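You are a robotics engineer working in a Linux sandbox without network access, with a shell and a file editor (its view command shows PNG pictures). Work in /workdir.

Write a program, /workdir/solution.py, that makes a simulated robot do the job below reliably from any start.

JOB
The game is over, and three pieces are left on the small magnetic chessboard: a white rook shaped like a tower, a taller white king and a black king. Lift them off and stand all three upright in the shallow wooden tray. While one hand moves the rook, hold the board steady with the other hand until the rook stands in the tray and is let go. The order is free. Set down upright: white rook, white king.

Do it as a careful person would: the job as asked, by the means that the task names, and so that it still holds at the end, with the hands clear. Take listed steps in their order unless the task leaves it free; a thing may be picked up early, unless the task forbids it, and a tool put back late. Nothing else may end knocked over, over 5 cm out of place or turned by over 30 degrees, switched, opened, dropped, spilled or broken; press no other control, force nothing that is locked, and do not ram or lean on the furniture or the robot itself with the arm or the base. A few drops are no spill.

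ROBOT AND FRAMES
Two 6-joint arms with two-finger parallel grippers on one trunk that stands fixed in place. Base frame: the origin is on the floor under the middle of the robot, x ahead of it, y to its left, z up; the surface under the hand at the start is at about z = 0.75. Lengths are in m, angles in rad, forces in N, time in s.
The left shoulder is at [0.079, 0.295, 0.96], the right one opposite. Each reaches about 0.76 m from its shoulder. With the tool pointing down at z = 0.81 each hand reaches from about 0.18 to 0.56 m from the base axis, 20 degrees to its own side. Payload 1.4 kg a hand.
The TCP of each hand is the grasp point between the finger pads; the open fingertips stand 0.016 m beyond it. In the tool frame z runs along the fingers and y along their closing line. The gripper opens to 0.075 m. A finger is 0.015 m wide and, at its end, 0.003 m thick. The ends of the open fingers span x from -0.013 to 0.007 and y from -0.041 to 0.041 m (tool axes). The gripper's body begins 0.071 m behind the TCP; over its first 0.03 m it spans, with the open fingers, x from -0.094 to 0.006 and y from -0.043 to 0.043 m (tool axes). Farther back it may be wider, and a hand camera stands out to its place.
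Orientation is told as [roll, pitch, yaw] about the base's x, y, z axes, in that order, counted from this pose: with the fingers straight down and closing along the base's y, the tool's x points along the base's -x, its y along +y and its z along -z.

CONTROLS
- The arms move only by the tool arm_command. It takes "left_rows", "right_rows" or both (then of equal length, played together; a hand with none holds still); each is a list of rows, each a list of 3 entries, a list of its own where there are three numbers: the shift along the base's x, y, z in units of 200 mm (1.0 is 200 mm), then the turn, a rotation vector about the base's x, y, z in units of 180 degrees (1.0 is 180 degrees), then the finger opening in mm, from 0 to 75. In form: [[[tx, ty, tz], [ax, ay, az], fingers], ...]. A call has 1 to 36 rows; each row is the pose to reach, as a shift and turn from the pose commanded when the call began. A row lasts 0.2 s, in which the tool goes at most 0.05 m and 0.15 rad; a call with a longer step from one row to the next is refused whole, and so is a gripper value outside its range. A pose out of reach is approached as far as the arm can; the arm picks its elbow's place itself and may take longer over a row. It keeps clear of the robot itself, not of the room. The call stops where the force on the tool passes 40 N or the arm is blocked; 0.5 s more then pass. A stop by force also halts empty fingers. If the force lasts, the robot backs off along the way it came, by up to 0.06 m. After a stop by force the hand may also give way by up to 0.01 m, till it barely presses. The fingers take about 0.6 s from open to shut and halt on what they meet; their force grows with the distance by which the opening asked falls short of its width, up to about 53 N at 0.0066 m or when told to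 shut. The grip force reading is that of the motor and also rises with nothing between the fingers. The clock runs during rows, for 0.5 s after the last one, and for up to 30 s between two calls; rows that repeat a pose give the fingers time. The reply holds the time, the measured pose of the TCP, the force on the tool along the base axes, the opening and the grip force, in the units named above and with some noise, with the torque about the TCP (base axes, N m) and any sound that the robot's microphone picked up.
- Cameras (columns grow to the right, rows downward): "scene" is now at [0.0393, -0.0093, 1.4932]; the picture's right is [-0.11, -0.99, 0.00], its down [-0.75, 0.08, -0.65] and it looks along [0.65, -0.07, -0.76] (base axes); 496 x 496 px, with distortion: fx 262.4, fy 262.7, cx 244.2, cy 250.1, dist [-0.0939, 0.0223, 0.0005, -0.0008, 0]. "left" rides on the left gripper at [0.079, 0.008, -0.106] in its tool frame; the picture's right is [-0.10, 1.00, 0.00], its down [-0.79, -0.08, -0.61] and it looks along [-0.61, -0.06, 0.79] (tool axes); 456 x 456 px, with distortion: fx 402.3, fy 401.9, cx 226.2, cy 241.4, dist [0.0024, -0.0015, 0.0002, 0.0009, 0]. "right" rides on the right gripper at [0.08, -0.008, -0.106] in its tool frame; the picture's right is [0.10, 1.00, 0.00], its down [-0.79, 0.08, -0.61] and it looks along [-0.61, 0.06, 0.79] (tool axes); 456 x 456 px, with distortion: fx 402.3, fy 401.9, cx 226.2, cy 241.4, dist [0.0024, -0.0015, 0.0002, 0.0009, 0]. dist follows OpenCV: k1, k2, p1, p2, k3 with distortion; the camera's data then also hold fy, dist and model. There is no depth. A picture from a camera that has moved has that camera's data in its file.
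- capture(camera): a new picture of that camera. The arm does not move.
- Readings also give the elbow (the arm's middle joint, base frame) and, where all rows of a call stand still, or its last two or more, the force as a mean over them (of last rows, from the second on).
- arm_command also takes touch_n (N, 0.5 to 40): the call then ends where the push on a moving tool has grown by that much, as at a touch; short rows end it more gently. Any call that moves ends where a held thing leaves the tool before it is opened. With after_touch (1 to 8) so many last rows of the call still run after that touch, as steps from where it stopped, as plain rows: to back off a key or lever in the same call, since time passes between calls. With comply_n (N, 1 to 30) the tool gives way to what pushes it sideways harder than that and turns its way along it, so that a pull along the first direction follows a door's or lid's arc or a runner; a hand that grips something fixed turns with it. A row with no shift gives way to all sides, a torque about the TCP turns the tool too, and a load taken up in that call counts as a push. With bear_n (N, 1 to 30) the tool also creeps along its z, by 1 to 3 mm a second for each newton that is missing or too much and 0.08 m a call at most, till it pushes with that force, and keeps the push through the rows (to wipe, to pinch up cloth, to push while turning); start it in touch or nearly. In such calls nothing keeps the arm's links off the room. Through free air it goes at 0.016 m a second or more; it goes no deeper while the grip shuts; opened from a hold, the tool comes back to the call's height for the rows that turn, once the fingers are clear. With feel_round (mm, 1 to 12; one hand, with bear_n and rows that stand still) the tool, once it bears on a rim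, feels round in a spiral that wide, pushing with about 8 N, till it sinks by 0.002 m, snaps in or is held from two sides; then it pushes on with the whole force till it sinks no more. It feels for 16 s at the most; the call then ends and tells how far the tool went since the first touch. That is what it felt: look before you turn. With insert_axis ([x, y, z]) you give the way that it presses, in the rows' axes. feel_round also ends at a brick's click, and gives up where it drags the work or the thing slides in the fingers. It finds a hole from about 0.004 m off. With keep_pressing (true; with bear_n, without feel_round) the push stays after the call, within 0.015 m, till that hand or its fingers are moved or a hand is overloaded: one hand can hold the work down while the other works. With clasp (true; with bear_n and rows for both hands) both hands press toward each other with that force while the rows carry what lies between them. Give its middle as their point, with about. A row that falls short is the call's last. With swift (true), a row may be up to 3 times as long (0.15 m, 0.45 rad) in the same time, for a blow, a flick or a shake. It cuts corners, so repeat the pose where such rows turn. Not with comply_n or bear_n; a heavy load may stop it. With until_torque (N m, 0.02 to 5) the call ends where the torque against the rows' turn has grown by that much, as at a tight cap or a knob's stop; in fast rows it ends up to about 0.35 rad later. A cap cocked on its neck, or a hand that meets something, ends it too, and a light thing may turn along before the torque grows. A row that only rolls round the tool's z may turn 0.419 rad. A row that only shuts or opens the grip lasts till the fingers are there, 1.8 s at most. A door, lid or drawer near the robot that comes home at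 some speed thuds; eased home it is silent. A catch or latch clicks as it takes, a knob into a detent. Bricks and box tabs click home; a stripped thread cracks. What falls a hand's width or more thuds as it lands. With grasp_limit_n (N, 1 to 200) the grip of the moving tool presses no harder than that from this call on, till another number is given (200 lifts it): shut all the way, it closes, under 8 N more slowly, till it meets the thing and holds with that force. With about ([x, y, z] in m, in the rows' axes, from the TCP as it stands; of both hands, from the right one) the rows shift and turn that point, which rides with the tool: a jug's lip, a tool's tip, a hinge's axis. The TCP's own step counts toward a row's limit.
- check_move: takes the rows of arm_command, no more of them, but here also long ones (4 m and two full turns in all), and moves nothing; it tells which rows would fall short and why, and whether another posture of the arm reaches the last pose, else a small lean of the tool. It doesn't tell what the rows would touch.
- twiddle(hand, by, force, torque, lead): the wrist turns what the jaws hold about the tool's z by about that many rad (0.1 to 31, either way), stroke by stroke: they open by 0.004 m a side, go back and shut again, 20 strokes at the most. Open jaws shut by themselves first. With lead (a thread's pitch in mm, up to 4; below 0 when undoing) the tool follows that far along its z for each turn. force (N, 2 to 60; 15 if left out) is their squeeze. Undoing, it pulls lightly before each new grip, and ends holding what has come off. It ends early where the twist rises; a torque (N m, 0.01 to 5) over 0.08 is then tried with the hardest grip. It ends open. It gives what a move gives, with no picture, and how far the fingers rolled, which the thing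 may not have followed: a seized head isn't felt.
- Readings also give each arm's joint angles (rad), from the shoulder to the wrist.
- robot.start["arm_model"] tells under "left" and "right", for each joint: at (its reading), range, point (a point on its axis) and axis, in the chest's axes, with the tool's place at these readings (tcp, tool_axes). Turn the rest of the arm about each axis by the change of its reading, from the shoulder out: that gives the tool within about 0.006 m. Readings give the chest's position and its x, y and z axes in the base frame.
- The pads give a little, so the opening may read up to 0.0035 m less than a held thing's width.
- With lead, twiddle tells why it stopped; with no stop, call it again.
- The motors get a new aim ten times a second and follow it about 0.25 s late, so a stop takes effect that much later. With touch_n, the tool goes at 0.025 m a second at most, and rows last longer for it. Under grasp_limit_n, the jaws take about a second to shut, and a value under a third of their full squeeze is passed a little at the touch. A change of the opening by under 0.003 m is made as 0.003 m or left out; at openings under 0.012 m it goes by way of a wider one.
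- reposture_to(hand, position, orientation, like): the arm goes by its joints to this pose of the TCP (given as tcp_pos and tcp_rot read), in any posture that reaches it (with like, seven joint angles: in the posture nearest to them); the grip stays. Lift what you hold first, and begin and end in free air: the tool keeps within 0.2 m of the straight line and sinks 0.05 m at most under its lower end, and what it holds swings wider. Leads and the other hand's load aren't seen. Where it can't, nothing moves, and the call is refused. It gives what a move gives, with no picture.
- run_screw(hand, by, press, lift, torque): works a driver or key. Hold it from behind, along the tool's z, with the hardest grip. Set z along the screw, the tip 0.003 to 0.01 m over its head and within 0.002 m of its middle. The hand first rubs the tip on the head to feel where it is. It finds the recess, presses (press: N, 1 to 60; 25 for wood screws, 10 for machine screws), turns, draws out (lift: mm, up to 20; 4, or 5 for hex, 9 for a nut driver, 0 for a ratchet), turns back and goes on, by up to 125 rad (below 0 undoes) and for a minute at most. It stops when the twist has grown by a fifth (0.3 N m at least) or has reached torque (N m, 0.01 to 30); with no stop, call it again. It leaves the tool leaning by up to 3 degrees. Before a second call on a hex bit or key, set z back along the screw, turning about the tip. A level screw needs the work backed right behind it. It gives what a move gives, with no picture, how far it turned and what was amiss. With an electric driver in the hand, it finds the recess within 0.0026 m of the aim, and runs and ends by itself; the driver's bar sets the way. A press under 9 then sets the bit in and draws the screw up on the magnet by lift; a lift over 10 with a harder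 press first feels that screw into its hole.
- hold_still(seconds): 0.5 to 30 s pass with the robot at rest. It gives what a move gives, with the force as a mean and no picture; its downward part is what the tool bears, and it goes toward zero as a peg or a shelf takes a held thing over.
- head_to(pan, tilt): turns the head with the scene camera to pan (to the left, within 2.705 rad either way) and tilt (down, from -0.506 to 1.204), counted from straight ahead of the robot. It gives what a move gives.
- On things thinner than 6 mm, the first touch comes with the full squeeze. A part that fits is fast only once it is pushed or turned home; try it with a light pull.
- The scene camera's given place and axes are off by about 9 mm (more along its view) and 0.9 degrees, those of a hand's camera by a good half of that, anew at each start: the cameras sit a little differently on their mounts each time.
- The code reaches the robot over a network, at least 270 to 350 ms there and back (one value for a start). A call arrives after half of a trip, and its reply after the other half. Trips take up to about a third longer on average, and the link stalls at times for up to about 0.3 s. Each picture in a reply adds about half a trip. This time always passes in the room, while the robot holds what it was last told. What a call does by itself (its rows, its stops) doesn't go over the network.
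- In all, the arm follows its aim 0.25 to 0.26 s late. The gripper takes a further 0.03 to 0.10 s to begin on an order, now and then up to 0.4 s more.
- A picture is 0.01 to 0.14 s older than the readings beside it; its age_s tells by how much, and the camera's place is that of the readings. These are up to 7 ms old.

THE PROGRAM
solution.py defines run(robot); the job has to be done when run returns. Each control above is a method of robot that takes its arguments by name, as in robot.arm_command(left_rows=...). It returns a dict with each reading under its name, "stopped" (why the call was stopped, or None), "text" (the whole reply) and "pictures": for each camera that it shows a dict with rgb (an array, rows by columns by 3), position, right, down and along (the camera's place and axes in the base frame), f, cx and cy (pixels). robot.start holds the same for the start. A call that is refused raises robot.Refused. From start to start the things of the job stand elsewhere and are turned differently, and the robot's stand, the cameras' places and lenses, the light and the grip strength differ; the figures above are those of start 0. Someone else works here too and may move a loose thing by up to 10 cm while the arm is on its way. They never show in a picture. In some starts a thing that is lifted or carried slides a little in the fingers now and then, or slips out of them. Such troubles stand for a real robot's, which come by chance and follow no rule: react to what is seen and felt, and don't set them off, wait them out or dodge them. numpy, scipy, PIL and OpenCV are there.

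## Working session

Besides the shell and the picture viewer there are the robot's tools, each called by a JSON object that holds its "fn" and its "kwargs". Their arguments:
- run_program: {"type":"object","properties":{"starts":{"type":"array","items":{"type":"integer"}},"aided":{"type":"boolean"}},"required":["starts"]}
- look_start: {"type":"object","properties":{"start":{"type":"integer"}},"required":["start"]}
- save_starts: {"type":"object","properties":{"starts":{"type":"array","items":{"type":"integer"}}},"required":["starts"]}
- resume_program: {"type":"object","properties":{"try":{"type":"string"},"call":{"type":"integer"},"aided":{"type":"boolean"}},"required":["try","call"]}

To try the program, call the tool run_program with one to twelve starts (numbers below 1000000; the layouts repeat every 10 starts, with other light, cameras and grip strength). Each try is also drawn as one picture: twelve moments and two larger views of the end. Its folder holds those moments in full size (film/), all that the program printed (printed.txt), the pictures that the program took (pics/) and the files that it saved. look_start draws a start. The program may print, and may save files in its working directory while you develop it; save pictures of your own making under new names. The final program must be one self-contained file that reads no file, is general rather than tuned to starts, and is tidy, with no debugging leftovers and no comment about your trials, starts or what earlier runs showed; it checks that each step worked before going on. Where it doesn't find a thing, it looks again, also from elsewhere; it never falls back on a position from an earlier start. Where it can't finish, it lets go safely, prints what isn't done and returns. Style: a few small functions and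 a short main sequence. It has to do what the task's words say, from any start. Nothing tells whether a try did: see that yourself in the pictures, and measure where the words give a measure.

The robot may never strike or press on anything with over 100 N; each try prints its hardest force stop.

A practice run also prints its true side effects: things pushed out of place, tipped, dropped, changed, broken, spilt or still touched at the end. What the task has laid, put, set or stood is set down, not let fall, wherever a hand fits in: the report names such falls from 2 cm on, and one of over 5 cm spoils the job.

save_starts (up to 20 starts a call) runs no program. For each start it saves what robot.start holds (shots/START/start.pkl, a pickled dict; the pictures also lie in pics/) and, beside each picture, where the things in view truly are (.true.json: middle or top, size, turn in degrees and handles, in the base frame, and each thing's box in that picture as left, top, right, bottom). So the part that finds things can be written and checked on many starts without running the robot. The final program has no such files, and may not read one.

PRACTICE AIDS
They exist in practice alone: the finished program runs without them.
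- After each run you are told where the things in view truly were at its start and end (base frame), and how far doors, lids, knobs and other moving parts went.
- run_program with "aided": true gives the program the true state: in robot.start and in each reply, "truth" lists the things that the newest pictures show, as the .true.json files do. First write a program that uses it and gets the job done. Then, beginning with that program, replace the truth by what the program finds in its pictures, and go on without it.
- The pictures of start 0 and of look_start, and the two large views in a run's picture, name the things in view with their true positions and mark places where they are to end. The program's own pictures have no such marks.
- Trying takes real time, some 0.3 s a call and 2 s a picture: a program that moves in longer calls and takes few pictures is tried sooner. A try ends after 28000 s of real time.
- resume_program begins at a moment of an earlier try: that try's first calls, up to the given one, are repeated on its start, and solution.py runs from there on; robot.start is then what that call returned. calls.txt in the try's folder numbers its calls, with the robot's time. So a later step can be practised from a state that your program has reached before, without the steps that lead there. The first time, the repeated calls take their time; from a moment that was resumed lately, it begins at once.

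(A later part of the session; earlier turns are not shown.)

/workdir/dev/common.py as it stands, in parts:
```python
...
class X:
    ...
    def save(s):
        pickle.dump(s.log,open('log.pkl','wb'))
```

{"fn": "run_program", "kwargs": {"starts": [7140,7141,7142,7143,7144,7145,7146,7147,7148,7149], "aided": false}}

```text
start 7140: the program ran to its end; ended at 240 s after 94 calls; force stops 0; side effects: none; picture: runs/043_start7140/film.png
truly, at the start (base frame, m): white rook middle [0.546, 0.046, 0.77], turned -98.0 degrees; folding chessboard middle [0.566, 0.1, 0.755], turned -90.0 degrees; piece tray top [0.436, -0.004, 0.754], turned 105.0 degrees; black king middle [0.592, 0.046, 0.773], turned -90.0 degrees; white king middle [0.592, 0.077, 0.773], turned -90.0 degrees; wooden piece tray middle [0.436, -0.004, 0.757], turned 105.0 degrees; far chessboard half middle [0.635, 0.1, 0.758], turned to -0.0 degrees (shut 180.0, open 0.0); clock start and pause key middle [0.465, -0.302, 0.767], slid to -0.0 (shut 0.0, open 0.002); clock plus one minute key middle [0.465, -0.326, 0.767], slid to -0.0 (shut 0.0, open 0.002); clock lever middle [0.508, -0.32, 0.8], turned to 3.5 degrees (shut -4.0, open 4.0); carton lid middle [0.649, 0.424, 0.833], turned to -0.0 degrees (shut 0.0, open 150.0); chess clock middle [0.495, -0.32, 0.773], turned -90.0 degrees; white serial lead middle [0.587, -0.178, 0.755]; white carton middle [0.649, 0.43, 0.791], turned -90.0 degrees; thin wire offcut middle [0.69, 0.014, 0.75]
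truly, at the end (base frame, m): white rook middle [0.429, 0.023, 0.763], turned -99.0 degrees; folding chessboard middle [0.57, 0.099, 0.755], turned -90.0 degrees; piece tray top [0.436, -0.004, 0.754], turned 105.0 degrees; black king middle [0.438, -0.005, 0.766], turned -105.0 degrees; white king middle [0.443, -0.033, 0.766], turned -110.0 degrees; clock start and pause key middle [0.465, -0.302, 0.767], slid to -0.0 (shut 0.0, open 0.002); clock plus one minute key middle [0.465, -0.326, 0.767], slid to -0.0 (shut 0.0, open 0.002); clock lever middle [0.508, -0.32, 0.8], turned to 3.5 degrees (shut -4.0, open 4.0); clock reset key middle [0.465, -0.35, 0.767], slid to -0.0 (shut 0.0, open 0.002); chess clock middle [0.495, -0.32, 0.773], turned -90.0 degrees; white jack plug middle [0.565, -0.264, 0.754], turned 9.0 degrees; white serial lead middle [0.587, -0.178, 0.755]; carton lid middle [0.649, 0.424, 0.833], turned to -0.0 degrees (shut 0.0, open 150.0); wooden piece tray middle [0.436, -0.004, 0.757], turned 105.0 degrees; tester ping key middle [0.647, -0.284, 0.777], slid to -0.0 (shut 0.0, open 0.002); tester clear key middle [0.647, -0.326, 0.777], slid to -0.0 (shut 0.0, open 0.002)
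truly, parts that move: far chessboard half turns from 180 (shut) to 0 (open) degrees: -0 at the start, -0 to -0 on the way, -0 at the end; clock start and pause key slides from 0 (shut) to 2 (open) mm: -0 at the start, -0 to -0 on the way, -0 at the end; clock plus one minute key slides from 0 (shut) to 2 (open) mm: -0 at the start, -0 to -0 on the way, -0 at the end; clock lever turns from -4 (shut) to 4 (open) degrees: 3.5 at the start, 3.5 to 3.5 on the way, 3.5 at the end; carton lid turns from 0 (shut) to 150 (open) degrees: -0 at the start, -0 to -0 on the way, -0 at the end; clock reset key slides from 0 (shut) to 2 (open) mm: -0 at the start, -0 to -0 on the way, -0 at the end; tester ping key slides from 0 (shut) to 2 (open) mm: -0 at the start, -0 to -0 on the way, -0 at the end; tester clear key slides from 0 (shut) to 2 (open) mm: -0 at the start, -0 to -0 on the way, -0 at the end
All three pieces stand in the tray.

start 7141: the program ran to its end; ended at 262 s after 100 calls; force stops 0; side effects: none; picture: runs/043_start7141/film.png
truly, at the start (base frame, m): white rook middle [0.646, 0.096, 0.77], turned -98.0 degrees; folding chessboard middle [0.666, 0.15, 0.755], turned -90.0 degrees; piece tray top [0.478, -0.063, 0.754], turned -158.0 degrees; black king middle [0.692, 0.096, 0.773], turned -90.0 degrees; white king middle [0.692, 0.127, 0.773], turned -90.0 degrees; wooden piece tray middle [0.478, -0.063, 0.757], turned -158.0 degrees; clock lever middle [0.608, -0.27, 0.8], turned to 3.5 degrees (shut -4.0, open 4.0); chess clock middle [0.595, -0.27, 0.773], turned -90.0 degrees; white jack plug middle [0.665, -0.214, 0.754], turned 9.0 degrees; white serial lead middle [0.687, -0.128, 0.755]
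truly, at the end (base frame, m): white rook middle [0.505, -0.057, 0.763], turned -106.0 degrees; folding chessboard middle [0.67, 0.147, 0.755], turned -91.0 degrees; piece tray top [0.478, -0.063, 0.754], turned -158.0 degrees; black king middle [0.479, -0.065, 0.766], turned -93.0 degrees; white king middle [0.453, -0.071, 0.766], turned -117.0 degrees; clock reset key middle [0.565, -0.3, 0.767], slid to -0.0 (shut 0.0, open 0.002); clock plus one minute key middle [0.565, -0.276, 0.767], slid to -0.0 (shut 0.0, open 0.002); clock start and pause key middle [0.565, -0.252, 0.767], slid to -0.0 (shut 0.0, open 0.002); clock lever middle [0.608, -0.27, 0.8], turned to 3.5 degrees (shut -4.0, open 4.0); chess clock middle [0.595, -0.27, 0.773], turned -90.0 degrees; wooden piece tray middle [0.478, -0.063, 0.757], turned -158.0 degrees; kitchen scale tare button middle [0.569, -0.525, 0.769], slid to -0.0 (shut 0.0, open 0.002); white jack plug middle [0.665, -0.214, 0.754], turned 9.0 degrees; kitchen scale middle [0.655, -0.47, 0.759], turned -90.0 degrees
truly, parts that move: clock lever turns from -4 (shut) to 4 (open) degrees: 3.5 at the start, 3.5 to 3.5 on the way, 3.5 at the end; far chessboard half turns from 180 (shut) to 0 (open) degrees: -0 at the start, -0 to -0 on the way, -0 at the end; carton lid turns from 0 (shut) to 150 (open) degrees: -0 at the start, -0 to -0 on the way, -0 at the end; clock reset key slides from 0 (shut) to 2 (open) mm: -0 at the start, -0 to -0 on the way, -0 at the end; clock plus one minute key slides from 0 (shut) to 2 (open) mm: -0 at the start, -0 to -0 on the way, -0 at the end; clock start and pause key slides from 0 (shut) to 2 (open) mm: -0 at the start, -0 to -0 on the way, -0 at the end; kitchen scale tare button slides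 from 0 (shut) to 2 (open) mm: -0 at the start, -0 to -0 on the way, -0 at the end
All three pieces stand in the tray.

start 7142: the program ran to its end; ended at 236 s after 93 calls; force stops 0; side effects: none; picture: runs/043_start7142/film.png
truly, at the start (base frame, m): white rook middle [0.596, -0.004, 0.77], turned -98.0 degrees; folding chessboard middle [0.616, 0.05, 0.755], turned -90.0 degrees; piece tray top [0.49, 0.021, 0.754], turned -36.0 degrees; black king middle [0.642, -0.004, 0.773], turned -90.0 degrees; white king middle [0.642, 0.027, 0.773], turned -90.0 degrees; wooden piece tray middle [0.49, 0.021, 0.757], turned -36.0 degrees; clock start and pause key middle [0.515, -0.352, 0.767], slid to -0.0 (shut 0.0, open 0.002); far chessboard half middle [0.685, 0.05, 0.758], turned to -0.0 degrees (shut 180.0, open 0.0); clock plus one minute key middle [0.515, -0.376, 0.767], slid to -0.0 (shut 0.0, open 0.002); clock lever middle [0.558, -0.37, 0.8], turned to 3.5 degrees (shut -4.0, open 4.0); carton lid middle [0.699, 0.374, 0.833], turned to -0.0 degrees (shut 0.0, open 150.0); chess clock middle [0.545, -0.37, 0.773], turned -90.0 degrees; clock reset key middle [0.515, -0.4, 0.767], slid to -0.0 (shut 0.0, open 0.002); white serial lead middle [0.637, -0.228, 0.755]; white carton middle [0.699, 0.38, 0.791], turned -90.0 degrees
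truly, at the end (base frame, m): white rook middle [0.513, 0.005, 0.763], turned -90.0 degrees; folding chessboard middle [0.62, 0.048, 0.755], turned -90.0 degrees; piece tray top [0.49, 0.021, 0.754], turned -36.0 degrees; black king middle [0.494, 0.022, 0.766], turned -80.0 degrees; white king middle [0.468, 0.038, 0.766], turned -98.0 degrees; clock plus one minute key middle [0.515, -0.376, 0.767], slid to -0.0 (shut 0.0, open 0.002); clock reset key middle [0.515, -0.4, 0.767], slid to -0.0 (shut 0.0, open 0.002); clock lever middle [0.558, -0.37, 0.8], turned to 3.5 degrees (shut -4.0, open 4.0); chess clock middle [0.545, -0.37, 0.773], turned -90.0 degrees; wooden piece tray middle [0.49, 0.021, 0.757], turned -36.0 degrees; white serial lead middle [0.637, -0.228, 0.755]; carton lid middle [0.699, 0.374, 0.833], turned to -0.0 degrees (shut 0.0, open 150.0); mug middle [0.56, 0.61, 0.797], turned 110.0 degrees; tester ping key middle [0.697, -0.334, 0.777], slid to -0.0 (shut 0.0, open 0.002); white carton middle [0.699, 0.38, 0.791], turned -90.0 degrees
truly, parts that move: clock start and pause key slides from 0 (shut) to 2 (open) mm: -0 at the start, -0 to -0 on the way, -0 at the end; far chessboard half turns from 180 (shut) to 0 (open) degrees: -0 at the start, -0 to -0 on the way, -0 at the end; clock plus one minute key slides from 0 (shut) to 2 (open) mm: -0 at the start, -0 to -0 on the way, -0 at the end; clock lever turns from -4 (shut) to 4 (open) degrees: 3.5 at the start, 3.5 to 3.5 on the way, 3.5 at the end; carton lid turns from 0 (shut) to 150 (open) degrees: -0 at the start, -0 to -0 on the way, -0 at the end; clock reset key slides from 0 (shut) to 2 (open) mm: -0 at the start, -0 to -0 on the way, -0 at the end; tester ping key slides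 from 0 (shut) to 2 (open) mm: -0 at the start, -0 to -0 on the way, -0 at the end; tester clear key slides from 0 (shut) to 2 (open) mm: -0 at the start, -0 to -0 on the way, -0 at the end
All three pieces stand in the tray.

start 7143: the program ran to its end; ended at 251 s after 95 calls; force stops 0; side effects: none; picture: runs/043_start7143/film.png
truly, at the start (base frame, m): white rook middle [0.646, -0.004, 0.77], turned -98.0 degrees; folding chessboard middle [0.666, 0.05, 0.755], turned -90.0 degrees; piece tray top [0.513, 0.01, 0.754], turned -131.0 degrees; black king middle [0.692, -0.004, 0.773], turned -90.0 degrees; white king middle [0.692, 0.027, 0.773], turned -90.0 degrees; wooden piece tray middle [0.513, 0.01, 0.757], turned -131.0 degrees
truly, at the end (base frame, m): white rook middle [0.539, 0.036, 0.763], turned -66.0 degrees; folding chessboard middle [0.674, 0.047, 0.755], turned -91.0 degrees; piece tray top [0.514, 0.01, 0.754], turned -131.0 degrees; black king middle [0.516, 0.012, 0.766], turned -80.0 degrees; white king middle [0.494, -0.013, 0.766], turned -104.0 degrees; clock start and pause key middle [0.565, -0.352, 0.767], slid to -0.0 (shut 0.0, open 0.002); clock plus one minute key middle [0.565, -0.376, 0.767], slid to -0.0 (shut 0.0, open 0.002); clock reset key middle [0.565, -0.4, 0.767], slid to -0.0 (shut 0.0, open 0.002); clock lever middle [0.608, -0.37, 0.8], turned to 3.5 degrees (shut -4.0, open 4.0); chess clock middle [0.595, -0.37, 0.773], turned -90.0 degrees; wooden piece tray middle [0.514, 0.01, 0.757], turned -131.0 degrees; white serial lead middle [0.687, -0.228, 0.755]
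truly, parts that move: clock lever turns from -4 (shut) to 4 (open) degrees: 3.5 at the start, 3.5 to 3.5 on the way, 3.5 at the end; far chessboard half turns from 180 (shut) to 0 (open) degrees: -0 at the start, -0 to -0 on the way, -0 at the end; carton lid turns from 0 (shut) to 150 (open) degrees: -0 at the start, -0 to -0 on the way, -0 at the end; clock start and pause key slides from 0 (shut) to 2 (open) mm: -0 at the start, -0 to -0 on the way, -0 at the end; clock plus one minute key slides from 0 (shut) to 2 (open) mm: -0 at the start, -0 to -0 on the way, -0 at the end; clock reset key slides from 0 (shut) to 2 (open) mm: -0 at the start, -0 to -0 on the way, -0 at the end
All three pieces stand in the tray.

start 7144: the program ran to its end; ended at 242 s after 95 calls; force stops 0; side effects: none; picture: runs/043_start7144/film.png
truly, at the start (base frame, m): folding chessboard middle [0.516, 0.05, 0.755], turned -90.0 degrees; piece tray top [0.423, -0.241, 0.754], turned -13.0 degrees; white king middle [0.542, 0.027, 0.773], turned -90.0 degrees; wooden piece tray middle [0.423, -0.241, 0.757], turned -13.0 degrees; clock start and pause key middle [0.415, -0.352, 0.767], slid to -0.0 (shut 0.0, open 0.002); clock lever middle [0.458, -0.37, 0.8], turned to 3.5 degrees (shut -4.0, open 4.0); clock plus one minute key middle [0.415, -0.376, 0.767], slid to -0.0 (shut 0.0, open 0.002); chess clock middle [0.445, -0.37, 0.773], turned -90.0 degrees; white serial lead middle [0.537, -0.228, 0.755]; clock reset key middle [0.415, -0.4, 0.767], slid to -0.0 (shut 0.0, open 0.002); far chessboard half middle [0.585, 0.05, 0.758], turned to -0.0 degrees (shut 180.0, open 0.0); white jack plug middle [0.515, -0.314, 0.754], turned 9.0 degrees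; carton lid middle [0.599, 0.374, 0.833], turned to -0.0 degrees (shut 0.0, open 150.0); grey serial plug middle [0.606, -0.148, 0.766], turned -47.0 degrees; beige serial lead middle [0.608, -0.184, 0.754]; yellow gender changer middle [0.637, -0.12, 0.766], turned -47.0 degrees
truly, at the end (base frame, m): white rook middle [0.447, -0.248, 0.763], turned -119.0 degrees; folding chessboard middle [0.518, 0.049, 0.755], turned -90.0 degrees; piece tray top [0.423, -0.241, 0.754], turned -12.0 degrees; black king middle [0.424, -0.241, 0.766], turned -108.0 degrees; white king middle [0.395, -0.233, 0.766], turned -108.0 degrees; clock start and pause key middle [0.415, -0.352, 0.767], slid to -0.0 (shut 0.0, open 0.002); clock lever middle [0.458, -0.37, 0.8], turned to 3.5 degrees (shut -4.0, open 4.0); clock plus one minute key middle [0.415, -0.376, 0.767], slid to -0.0 (shut 0.0, open 0.002); clock reset key middle [0.415, -0.4, 0.767], slid to -0.0 (shut 0.0, open 0.002); wooden piece tray middle [0.423, -0.241, 0.757], turned -12.0 degrees; chess clock middle [0.445, -0.37, 0.773], turned -90.0 degrees; white jack plug middle [0.515, -0.314, 0.754], turned 9.0 degrees; white serial lead middle [0.537, -0.228, 0.755]; carton lid middle [0.599, 0.374, 0.833], turned to -0.0 degrees (shut 0.0, open 150.0); tester ping key middle [0.597, -0.334, 0.777], slid to -0.0 (shut 0.0, open 0.002); tester clear key middle [0.597, -0.376, 0.777], slid to -0.0 (shut 0.0, open 0.002)
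truly, parts that move: clock start and pause key slides from 0 (shut) to 2 (open) mm: -0 at the start, -0 to -0 on the way, -0 at the end; clock lever turns from -4 (shut) to 4 (open) degrees: 3.5 at the start, 3.5 to 3.5 on the way, 3.5 at the end; clock plus one minute key slides from 0 (shut) to 2 (open) mm: -0 at the start, -0 to -0 on the way, -0 at the end; clock reset key slides from 0 (shut) to 2 (open) mm: -0 at the start, -0 to -0 on the way, -0 at the end; far chessboard half turns from 180 (shut) to 0 (open) degrees: -0 at the start, -0 to -0 on the way, -0 at the end; carton lid turns from 0 (shut) to 150 (open) degrees: -0 at the start, -0 to -0 on the way, -0 at the end; tester ping key slides from 0 (shut) to 2 (open) mm: -0 at the start, -0 to -0 on the way, -0 at the end; tester clear key slides from 0 (shut) to 2 (open) mm: -0 at the start, -0 to -0 on the way, -0 at the end
All three pieces stand in the tray.

start 7145: the program ran to its end; ended at 241 s after 95 calls; force stops 0; side effects: none; picture: runs/043_start7145/film.png
truly, at the start (base frame, m): white rook middle [0.496, -0.004, 0.77], turned -98.0 degrees; folding chessboard middle [0.516, 0.05, 0.755], turned -90.0 degrees; piece tray top [0.337, -0.188, 0.754], turned -70.0 degrees; black king middle [0.542, -0.004, 0.773], turned -90.0 degrees; white king middle [0.542, 0.027, 0.773], turned -90.0 degrees; wooden piece tray middle [0.337, -0.188, 0.757], turned -70.0 degrees; clock start and pause key middle [0.415, -0.352, 0.767], slid to -0.0 (shut 0.0, open 0.002); clock lever middle [0.458, -0.37, 0.8], turned to 3.5 degrees (shut -4.0, open 4.0); white serial lead middle [0.537, -0.228, 0.755]; chess clock middle [0.445, -0.37, 0.773], turned -90.0 degrees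; grey serial plug middle [0.606, -0.148, 0.766], turned -47.0 degrees; beige serial lead middle [0.608, -0.184, 0.754]; yellow gender changer middle [0.637, -0.12, 0.766], turned -47.0 degrees; far chessboard half middle [0.585, 0.05, 0.758], turned to -0.0 degrees (shut 180.0, open 0.0); thin wire offcut middle [0.64, -0.036, 0.75]; round power plug middle [0.679, -0.054, 0.814], turned -90.0 degrees
truly, at the end (base frame, m): white rook middle [0.326, -0.161, 0.763], turned -103.0 degrees; folding chessboard middle [0.517, 0.051, 0.755], turned -92.0 degrees; piece tray top [0.337, -0.188, 0.754], turned -70.0 degrees; black king middle [0.335, -0.188, 0.766], turned -98.0 degrees; white king middle [0.346, -0.215, 0.766], turned -107.0 degrees; clock start and pause key middle [0.415, -0.352, 0.767], slid to -0.0 (shut 0.0, open 0.002); clock lever middle [0.458, -0.37, 0.8], turned to 3.5 degrees (shut -4.0, open 4.0); clock plus one minute key middle [0.415, -0.376, 0.767], slid to -0.0 (shut 0.0, open 0.002); wooden piece tray middle [0.337, -0.188, 0.757], turned -70.0 degrees; clock reset key middle [0.415, -0.4, 0.767], slid to -0.0 (shut 0.0, open 0.002); chess clock middle [0.445, -0.37, 0.773], turned -90.0 degrees; white jack plug middle [0.515, -0.314, 0.754], turned 9.0 degrees; white serial lead middle [0.537, -0.228, 0.755]; carton lid middle [0.599, 0.374, 0.833], turned to -0.0 degrees (shut 0.0, open 150.0); white carton middle [0.599, 0.38, 0.791], turned -90.0 degrees; serial link tester middle [0.612, -0.349, 0.763], turned -90.0 degrees
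truly, parts that move: clock start and pause key slides from 0 (shut) to 2 (open) mm: -0 at the start, -0 to -0 on the way, -0 at the end; clock lever turns from -4 (shut) to 4 (open) degrees: 3.5 at the start, 3.5 to 3.5 on the way, 3.5 at the end; far chessboard half turns from 180 (shut) to 0 (open) degrees: -0 at the start, -0 to -0 on the way, -0 at the end; carton lid turns from 0 (shut) to 150 (open) degrees: -0 at the start, -0 to -0 on the way, -0 at the end; clock plus one minute key slides from 0 (shut) to 2 (open) mm: -0 at the start, -0 to -0 on the way, -0 at the end; tester ping key slides from 0 (shut) to 2 (open) mm: -0 at the start, -0 to -0 on the way, -0 at the end; tester clear key slides from 0 (shut) to 2 (open) mm: -0 at the start, -0 to -0 on the way, -0 at the end; clock reset key slides from 0 (shut) to 2 (open) mm: -0 at the start, -0 to -0 on the way, -0 at the end
All three pieces stand in the tray.

start 7146: the program ran to its end; ended at 248 s after 95 calls; force stops 0; side effects: none; picture: runs/043_start7146/film.png
truly, at the start (base frame, m): white rook middle [0.546, 0.046, 0.77], turned -98.0 degrees; folding chessboard middle [0.566, 0.1, 0.755], turned -90.0 degrees; piece tray top [0.349, -0.046, 0.754], turned -162.0 degrees; black king middle [0.592, 0.046, 0.773], turned -90.0 degrees; white king middle [0.592, 0.077, 0.773], turned -90.0 degrees; wooden piece tray middle [0.349, -0.046, 0.757], turned -162.0 degrees; clock start and pause key middle [0.465, -0.302, 0.767], slid to -0.0 (shut 0.0, open 0.002); clock lever middle [0.508, -0.32, 0.8], turned to 3.5 degrees (shut -4.0, open 4.0); chess clock middle [0.495, -0.32, 0.773], turned -90.0 degrees; white serial lead middle [0.587, -0.178, 0.755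]; grey serial plug middle [0.656, -0.098, 0.766], turned -47.0 degrees; beige serial lead middle [0.658, -0.134, 0.754]; yellow gender changer middle [0.687, -0.07, 0.766], turned -47.0 degrees; far chessboard half middle [0.635, 0.1, 0.758], turned to -0.0 degrees (shut 180.0, open 0.0); thin wire offcut middle [0.69, 0.014, 0.75]; serial link tester middle [0.662, -0.299, 0.763], turned -90.0 degrees
truly, at the end (base frame, m): white rook middle [0.376, -0.038, 0.763], turned -98.0 degrees; folding chessboard middle [0.568, 0.099, 0.755], turned -91.0 degrees; piece tray top [0.349, -0.046, 0.754], turned -161.0 degrees; black king middle [0.353, -0.051, 0.766], turned -114.0 degrees; white king middle [0.324, -0.058, 0.766], turned -120.0 degrees; clock start and pause key middle [0.465, -0.302, 0.767], slid to -0.0 (shut 0.0, open 0.002); clock plus one minute key middle [0.465, -0.326, 0.767], slid to -0.0 (shut 0.0, open 0.002); clock reset key middle [0.465, -0.35, 0.767], slid to -0.0 (shut 0.0, open 0.002); clock lever middle [0.508, -0.32, 0.8], turned to 3.5 degrees (shut -4.0, open 4.0); chess clock middle [0.495, -0.32, 0.773], turned -90.0 degrees; wooden piece tray middle [0.349, -0.046, 0.757], turned -161.0 degrees; white jack plug middle [0.565, -0.264, 0.754], turned 9.0 degrees; white serial lead middle [0.587, -0.178, 0.755]; carton lid middle [0.648, 0.424, 0.833], turned to -0.0 degrees (shut 0.0, open 150.0); tester ping key middle [0.647, -0.284, 0.777], slid to -0.0 (shut 0.0, open 0.002); tester clear key middle [0.647, -0.326, 0.777], slid to -0.0 (shut 0.0, open 0.002)
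truly, parts that move: clock start and pause key slides from 0 (shut) to 2 (open) mm: -0 at the start, -0 to -0 on the way, -0 at the end; clock lever turns from -4 (shut) to 4 (open) degrees: 3.5 at the start, 3.5 to 3.5 on the way, 3.5 at the end; far chessboard half turns from 180 (shut) to 0 (open) degrees: -0 at the start, -0 to -0 on the way, -0 at the end; carton lid turns from 0 (shut) to 150 (open) degrees: -0 at the start, -0 to -0 on the way, -0 at the end; clock plus one minute key slides from 0 (shut) to 2 (open) mm: -0 at the start, -0 to -0 on the way, -0 at the end; clock reset key slides from 0 (shut) to 2 (open) mm: -0 at the start, -0 to -0 on the way, -0 at the end; tester ping key slides from 0 (shut) to 2 (open) mm: -0 at the start, -0 to -0 on the way, -0 at the end; tester clear key slides from 0 (shut) to 2 (open) mm: -0 at the start, -0 to -0 on the way, -0 at the end
All three pieces stand in the tray.

start 7147: the program ran to its end; ended at 257 s after 104 calls; force stops 0; side effects: none; picture: runs/043_start7147/film.png
truly, at the start (base frame, m): white rook middle [0.496, 0.096, 0.77], turned -98.0 degrees; folding chessboard middle [0.516, 0.15, 0.755], turned -90.0 degrees; piece tray top [0.326, -0.02, 0.754], turned -95.0 degrees; black king middle [0.542, 0.096, 0.773], turned -90.0 degrees; wooden piece tray middle [0.326, -0.02, 0.757], turned -95.0 degrees; carton lid middle [0.599, 0.474, 0.833], turned to -0.0 degrees (shut 0.0, open 150.0); far chessboard half middle [0.585, 0.15, 0.758], turned to -0.0 degrees (shut 180.0, open 0.0); white carton middle [0.599, 0.48, 0.791], turned -90.0 degrees; clock start and pause key middle [0.415, -0.252, 0.767], slid to -0.0 (shut 0.0, open 0.002); clock lever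 middle [0.458, -0.27, 0.8], turned to 3.5 degrees (shut -4.0, open 4.0); clock plus one minute key middle [0.415, -0.276, 0.767], slid to -0.0 (shut 0.0, open 0.002); chess clock middle [0.445, -0.27, 0.773], turned -90.0 degrees; white serial lead middle [0.537, -0.128, 0.755]; thin wire offcut middle [0.64, 0.064, 0.75]; round power plug middle [0.679, 0.046, 0.814], turned -90.0 degrees; grey serial plug middle [0.606, -0.048, 0.766], turned -47.0 degrees
truly, at the end (base frame, m): white rook middle [0.326, 0.006, 0.763], turned -89.0 degrees; folding chessboard middle [0.517, 0.148, 0.755], turned -92.0 degrees; piece tray top [0.326, -0.02, 0.754], turned -95.0 degrees; black king middle [0.325, -0.024, 0.766], turned -172.0 degrees; white king middle [0.325, -0.052, 0.766], turned -141.0 degrees; clock lever middle [0.458, -0.27, 0.8], turned to 3.5 degrees (shut -4.0, open 4.0); clock reset key middle [0.415, -0.3, 0.767], slid to -0.0 (shut 0.0, open 0.002); clock plus one minute key middle [0.415, -0.276, 0.767], slid to -0.0 (shut 0.0, open 0.002); clock start and pause key middle [0.415, -0.252, 0.767], slid to -0.0 (shut 0.0, open 0.002); chess clock middle [0.445, -0.27, 0.773], turned -90.0 degrees; white jack plug middle [0.515, -0.214, 0.754], turned 9.0 degrees; kitchen scale middle [0.505, -0.47, 0.759], turned -90.0 degrees; tester clear key middle [0.597, -0.276, 0.777], slid to -0.0 (shut 0.0, open 0.002); wooden piece tray middle [0.326, -0.02, 0.757], turned -95.0 degrees; white serial lead middle [0.537, -0.128, 0.755]; carton lid middle [0.599, 0.474, 0.833], turned to -0.0 degrees (shut 0.0, open 150.0)
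truly, parts that move: carton lid turns from 0 (shut) to 150 (open) degrees: -0 at the start, -0 to -0 on the way, -0 at the end; far chessboard half turns from 180 (shut) to 0 (open) degrees: -0 at the start, -0 to -0 on the way, -0 at the end; clock start and pause key slides from 0 (shut) to 2 (open) mm: -0 at the start, -0 to -0 on the way, -0 at the end; clock lever turns from -4 (shut) to 4 (open) degrees: 3.5 at the start, 3.5 to 3.5 on the way, 3.5 at the end; clock plus one minute key slides from 0 (shut) to 2 (open) mm: -0 at the start, -0 to -0 on the way, -0 at the end; clock reset key slides from 0 (shut) to 2 (open) mm: -0 at the start, -0 to -0 on the way, -0 at the end; tester clear key slides from 0 (shut) to 2 (open) mm: -0 at the start, -0 to -0 on the way, -0 at the end; tester ping key slides from 0 (shut) to 2 (open) mm: -0 at the start, -0 to -0 on the way, -0 at the end
All three pieces stand in the tray.

start 7148: the program ran to its end; ended at 243 s after 97 calls; force stops 0; side effects: none; picture: runs/043_start7148/film.png
truly, at the start (base frame, m): white rook middle [0.496, 0.046, 0.77], turned -98.0 degrees; folding chessboard middle [0.516, 0.1, 0.755], turned -90.0 degrees; piece tray top [0.343, -0.052, 0.754], turned -71.0 degrees; black king middle [0.542, 0.046, 0.773], turned -90.0 degrees; white king middle [0.542, 0.077, 0.773], turned -90.0 degrees; wooden piece tray middle [0.343, -0.052, 0.757], turned -71.0 degrees; clock start and pause key middle [0.415, -0.302, 0.767], slid to -0.0 (shut 0.0, open 0.002); clock lever middle [0.458, -0.32, 0.8], turned to 3.5 degrees (shut -4.0, open 4.0); chess clock middle [0.445, -0.32, 0.773], turned -90.0 degrees; white serial lead middle [0.537, -0.178, 0.755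]; beige serial lead middle [0.608, -0.134, 0.754]; grey serial plug middle [0.606, -0.098, 0.766], turned -47.0 degrees; far chessboard half middle [0.585, 0.1, 0.758], turned to -0.0 degrees (shut 180.0, open 0.0); yellow gender changer middle [0.637, -0.07, 0.766], turned -47.0 degrees; carton lid middle [0.599, 0.424, 0.833], turned to -0.0 degrees (shut 0.0, open 150.0); serial link tester middle [0.612, -0.299, 0.763], turned -90.0 degrees
truly, at the end (base frame, m): white rook middle [0.335, -0.024, 0.763], turned -93.0 degrees; folding chessboard middle [0.518, 0.1, 0.755], turned -91.0 degrees; piece tray top [0.343, -0.052, 0.754], turned -71.0 degrees; black king middle [0.344, -0.051, 0.766], turned -83.0 degrees; white king middle [0.356, -0.085, 0.766], turned -121.0 degrees; clock lever middle [0.458, -0.32, 0.8], turned to 3.5 degrees (shut -4.0, open 4.0); clock start and pause key middle [0.415, -0.302, 0.767], slid to -0.0 (shut 0.0, open 0.002); clock plus one minute key middle [0.415, -0.326, 0.767], slid to -0.0 (shut 0.0, open 0.002); clock reset key middle [0.415, -0.35, 0.767], slid to -0.0 (shut 0.0, open 0.002); chess clock middle [0.445, -0.32, 0.773], turned -90.0 degrees; white jack plug middle [0.515, -0.264, 0.754], turned 9.0 degrees; wooden piece tray middle [0.343, -0.052, 0.757], turned -71.0 degrees; white serial lead middle [0.537, -0.178, 0.755]; carton lid middle [0.599, 0.424, 0.833], turned to -0.0 degrees (shut 0.0, open 150.0); tester ping key middle [0.597, -0.284, 0.777], slid to -0.0 (shut 0.0, open 0.002); tester clear key middle [0.597, -0.326, 0.777], slid to -0.0 (shut 0.0, open 0.002)
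truly, parts that move: clock start and pause key slides from 0 (shut) to 2 (open) mm: -0 at the start, -0 to -0 on the way, -0 at the end; clock lever turns from -4 (shut) to 4 (open) degrees: 3.5 at the start, 3.5 to 3.5 on the way, 3.5 at the end; far chessboard half turns from 180 (shut) to 0 (open) degrees: -0 at the start, -0 to -0 on the way, -0 at the end; carton lid turns from 0 (shut) to 150 (open) degrees: -0 at the start, -0 to -0 on the way, -0 at the end; controller relay test key slides from 0 (shut) to 2 (open) mm: -0 at the start, -0 to -0 on the way, -0 at the end; clock plus one minute key slides from 0 (shut) to 2 (open) mm: -0 at the start, -0 to -0 on the way, -0 at the end; clock reset key slides from 0 (shut) to 2 (open) mm: -0 at the start, -0 to -0 on the way, -0 at the end; tester ping key slides from 0 (shut) to 2 (open) mm: -0 at the start, -0 to -0 on the way, -0 at the end
All three pieces stand in the tray.

start 7149: the program ran to its end; ended at 245 s after 96 calls; force stops 0; side effects: none; picture: runs/043_start7149/film.png
truly, at the start (base frame, m): folding chessboard middle [0.616, 0.05, 0.755], turned -90.0 degrees; piece tray top [0.442, -0.038, 0.754], turned 128.0 degrees; white king middle [0.642, 0.027, 0.773], turned -90.0 degrees; wooden piece tray middle [0.442, -0.038, 0.757], turned 128.0 degrees; clock start and pause key middle [0.515, -0.352, 0.767], slid to -0.0 (shut 0.0, open 0.002); clock plus one minute key middle [0.515, -0.376, 0.767], slid to -0.0 (shut 0.0, open 0.002); clock lever middle [0.558, -0.37, 0.8], turned to 3.5 degrees (shut -4.0, open 4.0); chess clock middle [0.545, -0.37, 0.773], turned -90.0 degrees; white serial lead middle [0.637, -0.228, 0.755]; beige serial lead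 middle [0.708, -0.184, 0.754]; grey serial plug middle [0.706, -0.148, 0.766], turned -47.0 degrees; yellow gender changer middle [0.737, -0.12, 0.766], turned -47.0 degrees; serial link tester middle [0.712, -0.349, 0.763], turned -90.0 degrees; far chessboard half middle [0.685, 0.05, 0.758], turned to -0.0 degrees (shut 180.0, open 0.0)
truly, at the end (base frame, m): white rook middle [0.459, -0.062, 0.763], turned -99.0 degrees; folding chessboard middle [0.622, 0.049, 0.755], turned -90.0 degrees; piece tray top [0.442, -0.038, 0.754], turned 128.0 degrees; black king middle [0.443, -0.039, 0.766], turned -82.0 degrees; white king middle [0.42, -0.013, 0.766], turned -110.0 degrees; clock plus one minute key middle [0.515, -0.376, 0.767], slid to -0.0 (shut 0.0, open 0.002); clock reset key middle [0.515, -0.4, 0.767], slid to -0.0 (shut 0.0, open 0.002); clock lever middle [0.558, -0.37, 0.8], turned to 3.5 degrees (shut -4.0, open 4.0); chess clock middle [0.545, -0.37, 0.773], turned -90.0 degrees; wooden piece tray middle [0.442, -0.038, 0.757], turned 128.0 degrees; white jack plug middle [0.615, -0.314, 0.754], turned 9.0 degrees; white serial lead middle [0.637, -0.228, 0.755]; carton lid middle [0.699, 0.374, 0.833], turned to -0.0 degrees (shut 0.0, open 150.0); mug middle [0.56, 0.61, 0.797], turned 110.0 degrees; tester ping key middle [0.697, -0.334, 0.777], slid to -0.0 (shut 0.0, open 0.002); tester clear key middle [0.697, -0.376, 0.777], slid to -0.0 (shut 0.0, open 0.002)
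truly, parts that move: clock start and pause key slides from 0 (shut) to 2 (open) mm: -0 at the start, -0 to -0 on the way, -0 at the end; clock plus one minute key slides from 0 (shut) to 2 (open) mm: -0 at the start, -0 to -0 on the way, -0 at the end; clock lever turns from -4 (shut) to 4 (open) degrees: 3.5 at the start, 3.5 to 3.5 on the way, 3.5 at the end; far chessboard half turns from 180 (shut) to 0 (open) degrees: -0 at the start, -0 to -0 on the way, -0 at the end; carton lid turns from 0 (shut) to 150 (open) degrees: -0 at the start, -0 to -0 on the way, -0 at the end; tester ping key slides from 0 (shut) to 2 (open) mm: -0 at the start, -0 to -0 on the way, -0 at the end; tester clear key slides from 0 (shut) to 2 (open) mm: -0 at the start, -0 to -0 on the way, -0 at the end; clock reset key slides from 0 (shut) to 2 (open) mm: -0 at the start, -0 to -0 on the way, -0 at the end
All three pieces stand in the tray.
```

```bash
cd /workdir; python3 - <<'E'
from PIL import Image, ImageDraw
import glob
o=Image.new('RGB',(5*304,2*304))
for i,s in enumerate(range(7140,7150)):
    p=sorted(glob.glob(f'runs/043_start{s}/pics/*_left.png')+glob.glob(f'runs/043_start{s}/pics/*_right.png'))[-1]
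    im=Image.open(p).convert('RGB').rotate(180).resize((304,304),Image.LANCZOS); ImageDraw.Draw(im).text((4,4),str(s),fill='yellow')
    o.paste(im,(304*(i%5),304*(i//5)))
o.save('dev/final_trays.png')
E
cmp solution.py runs/043_start7149/solution.py && echo same; grep -nE "open\(|truth|#D|pickle|sleep" solution.py; python3 -m py_compile solution.py && echo compiles
```

```text
same
compiles
```

View /workdir/dev/final_trays.png

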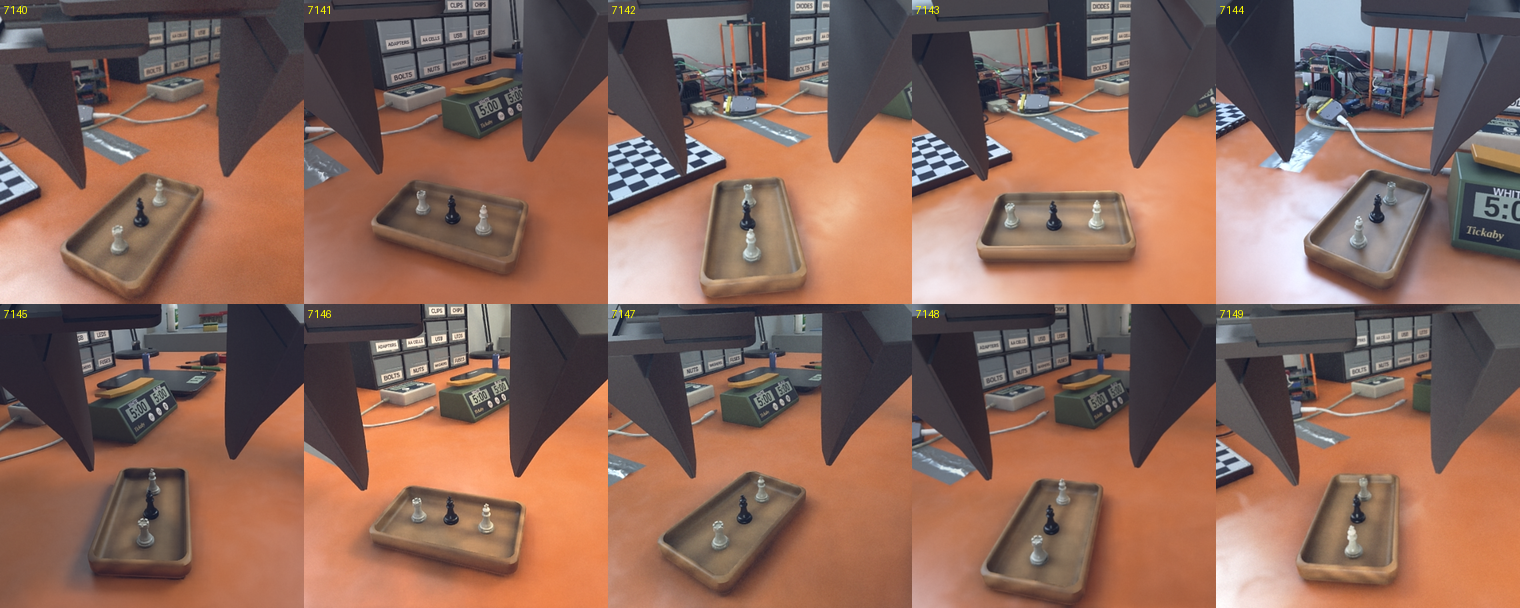

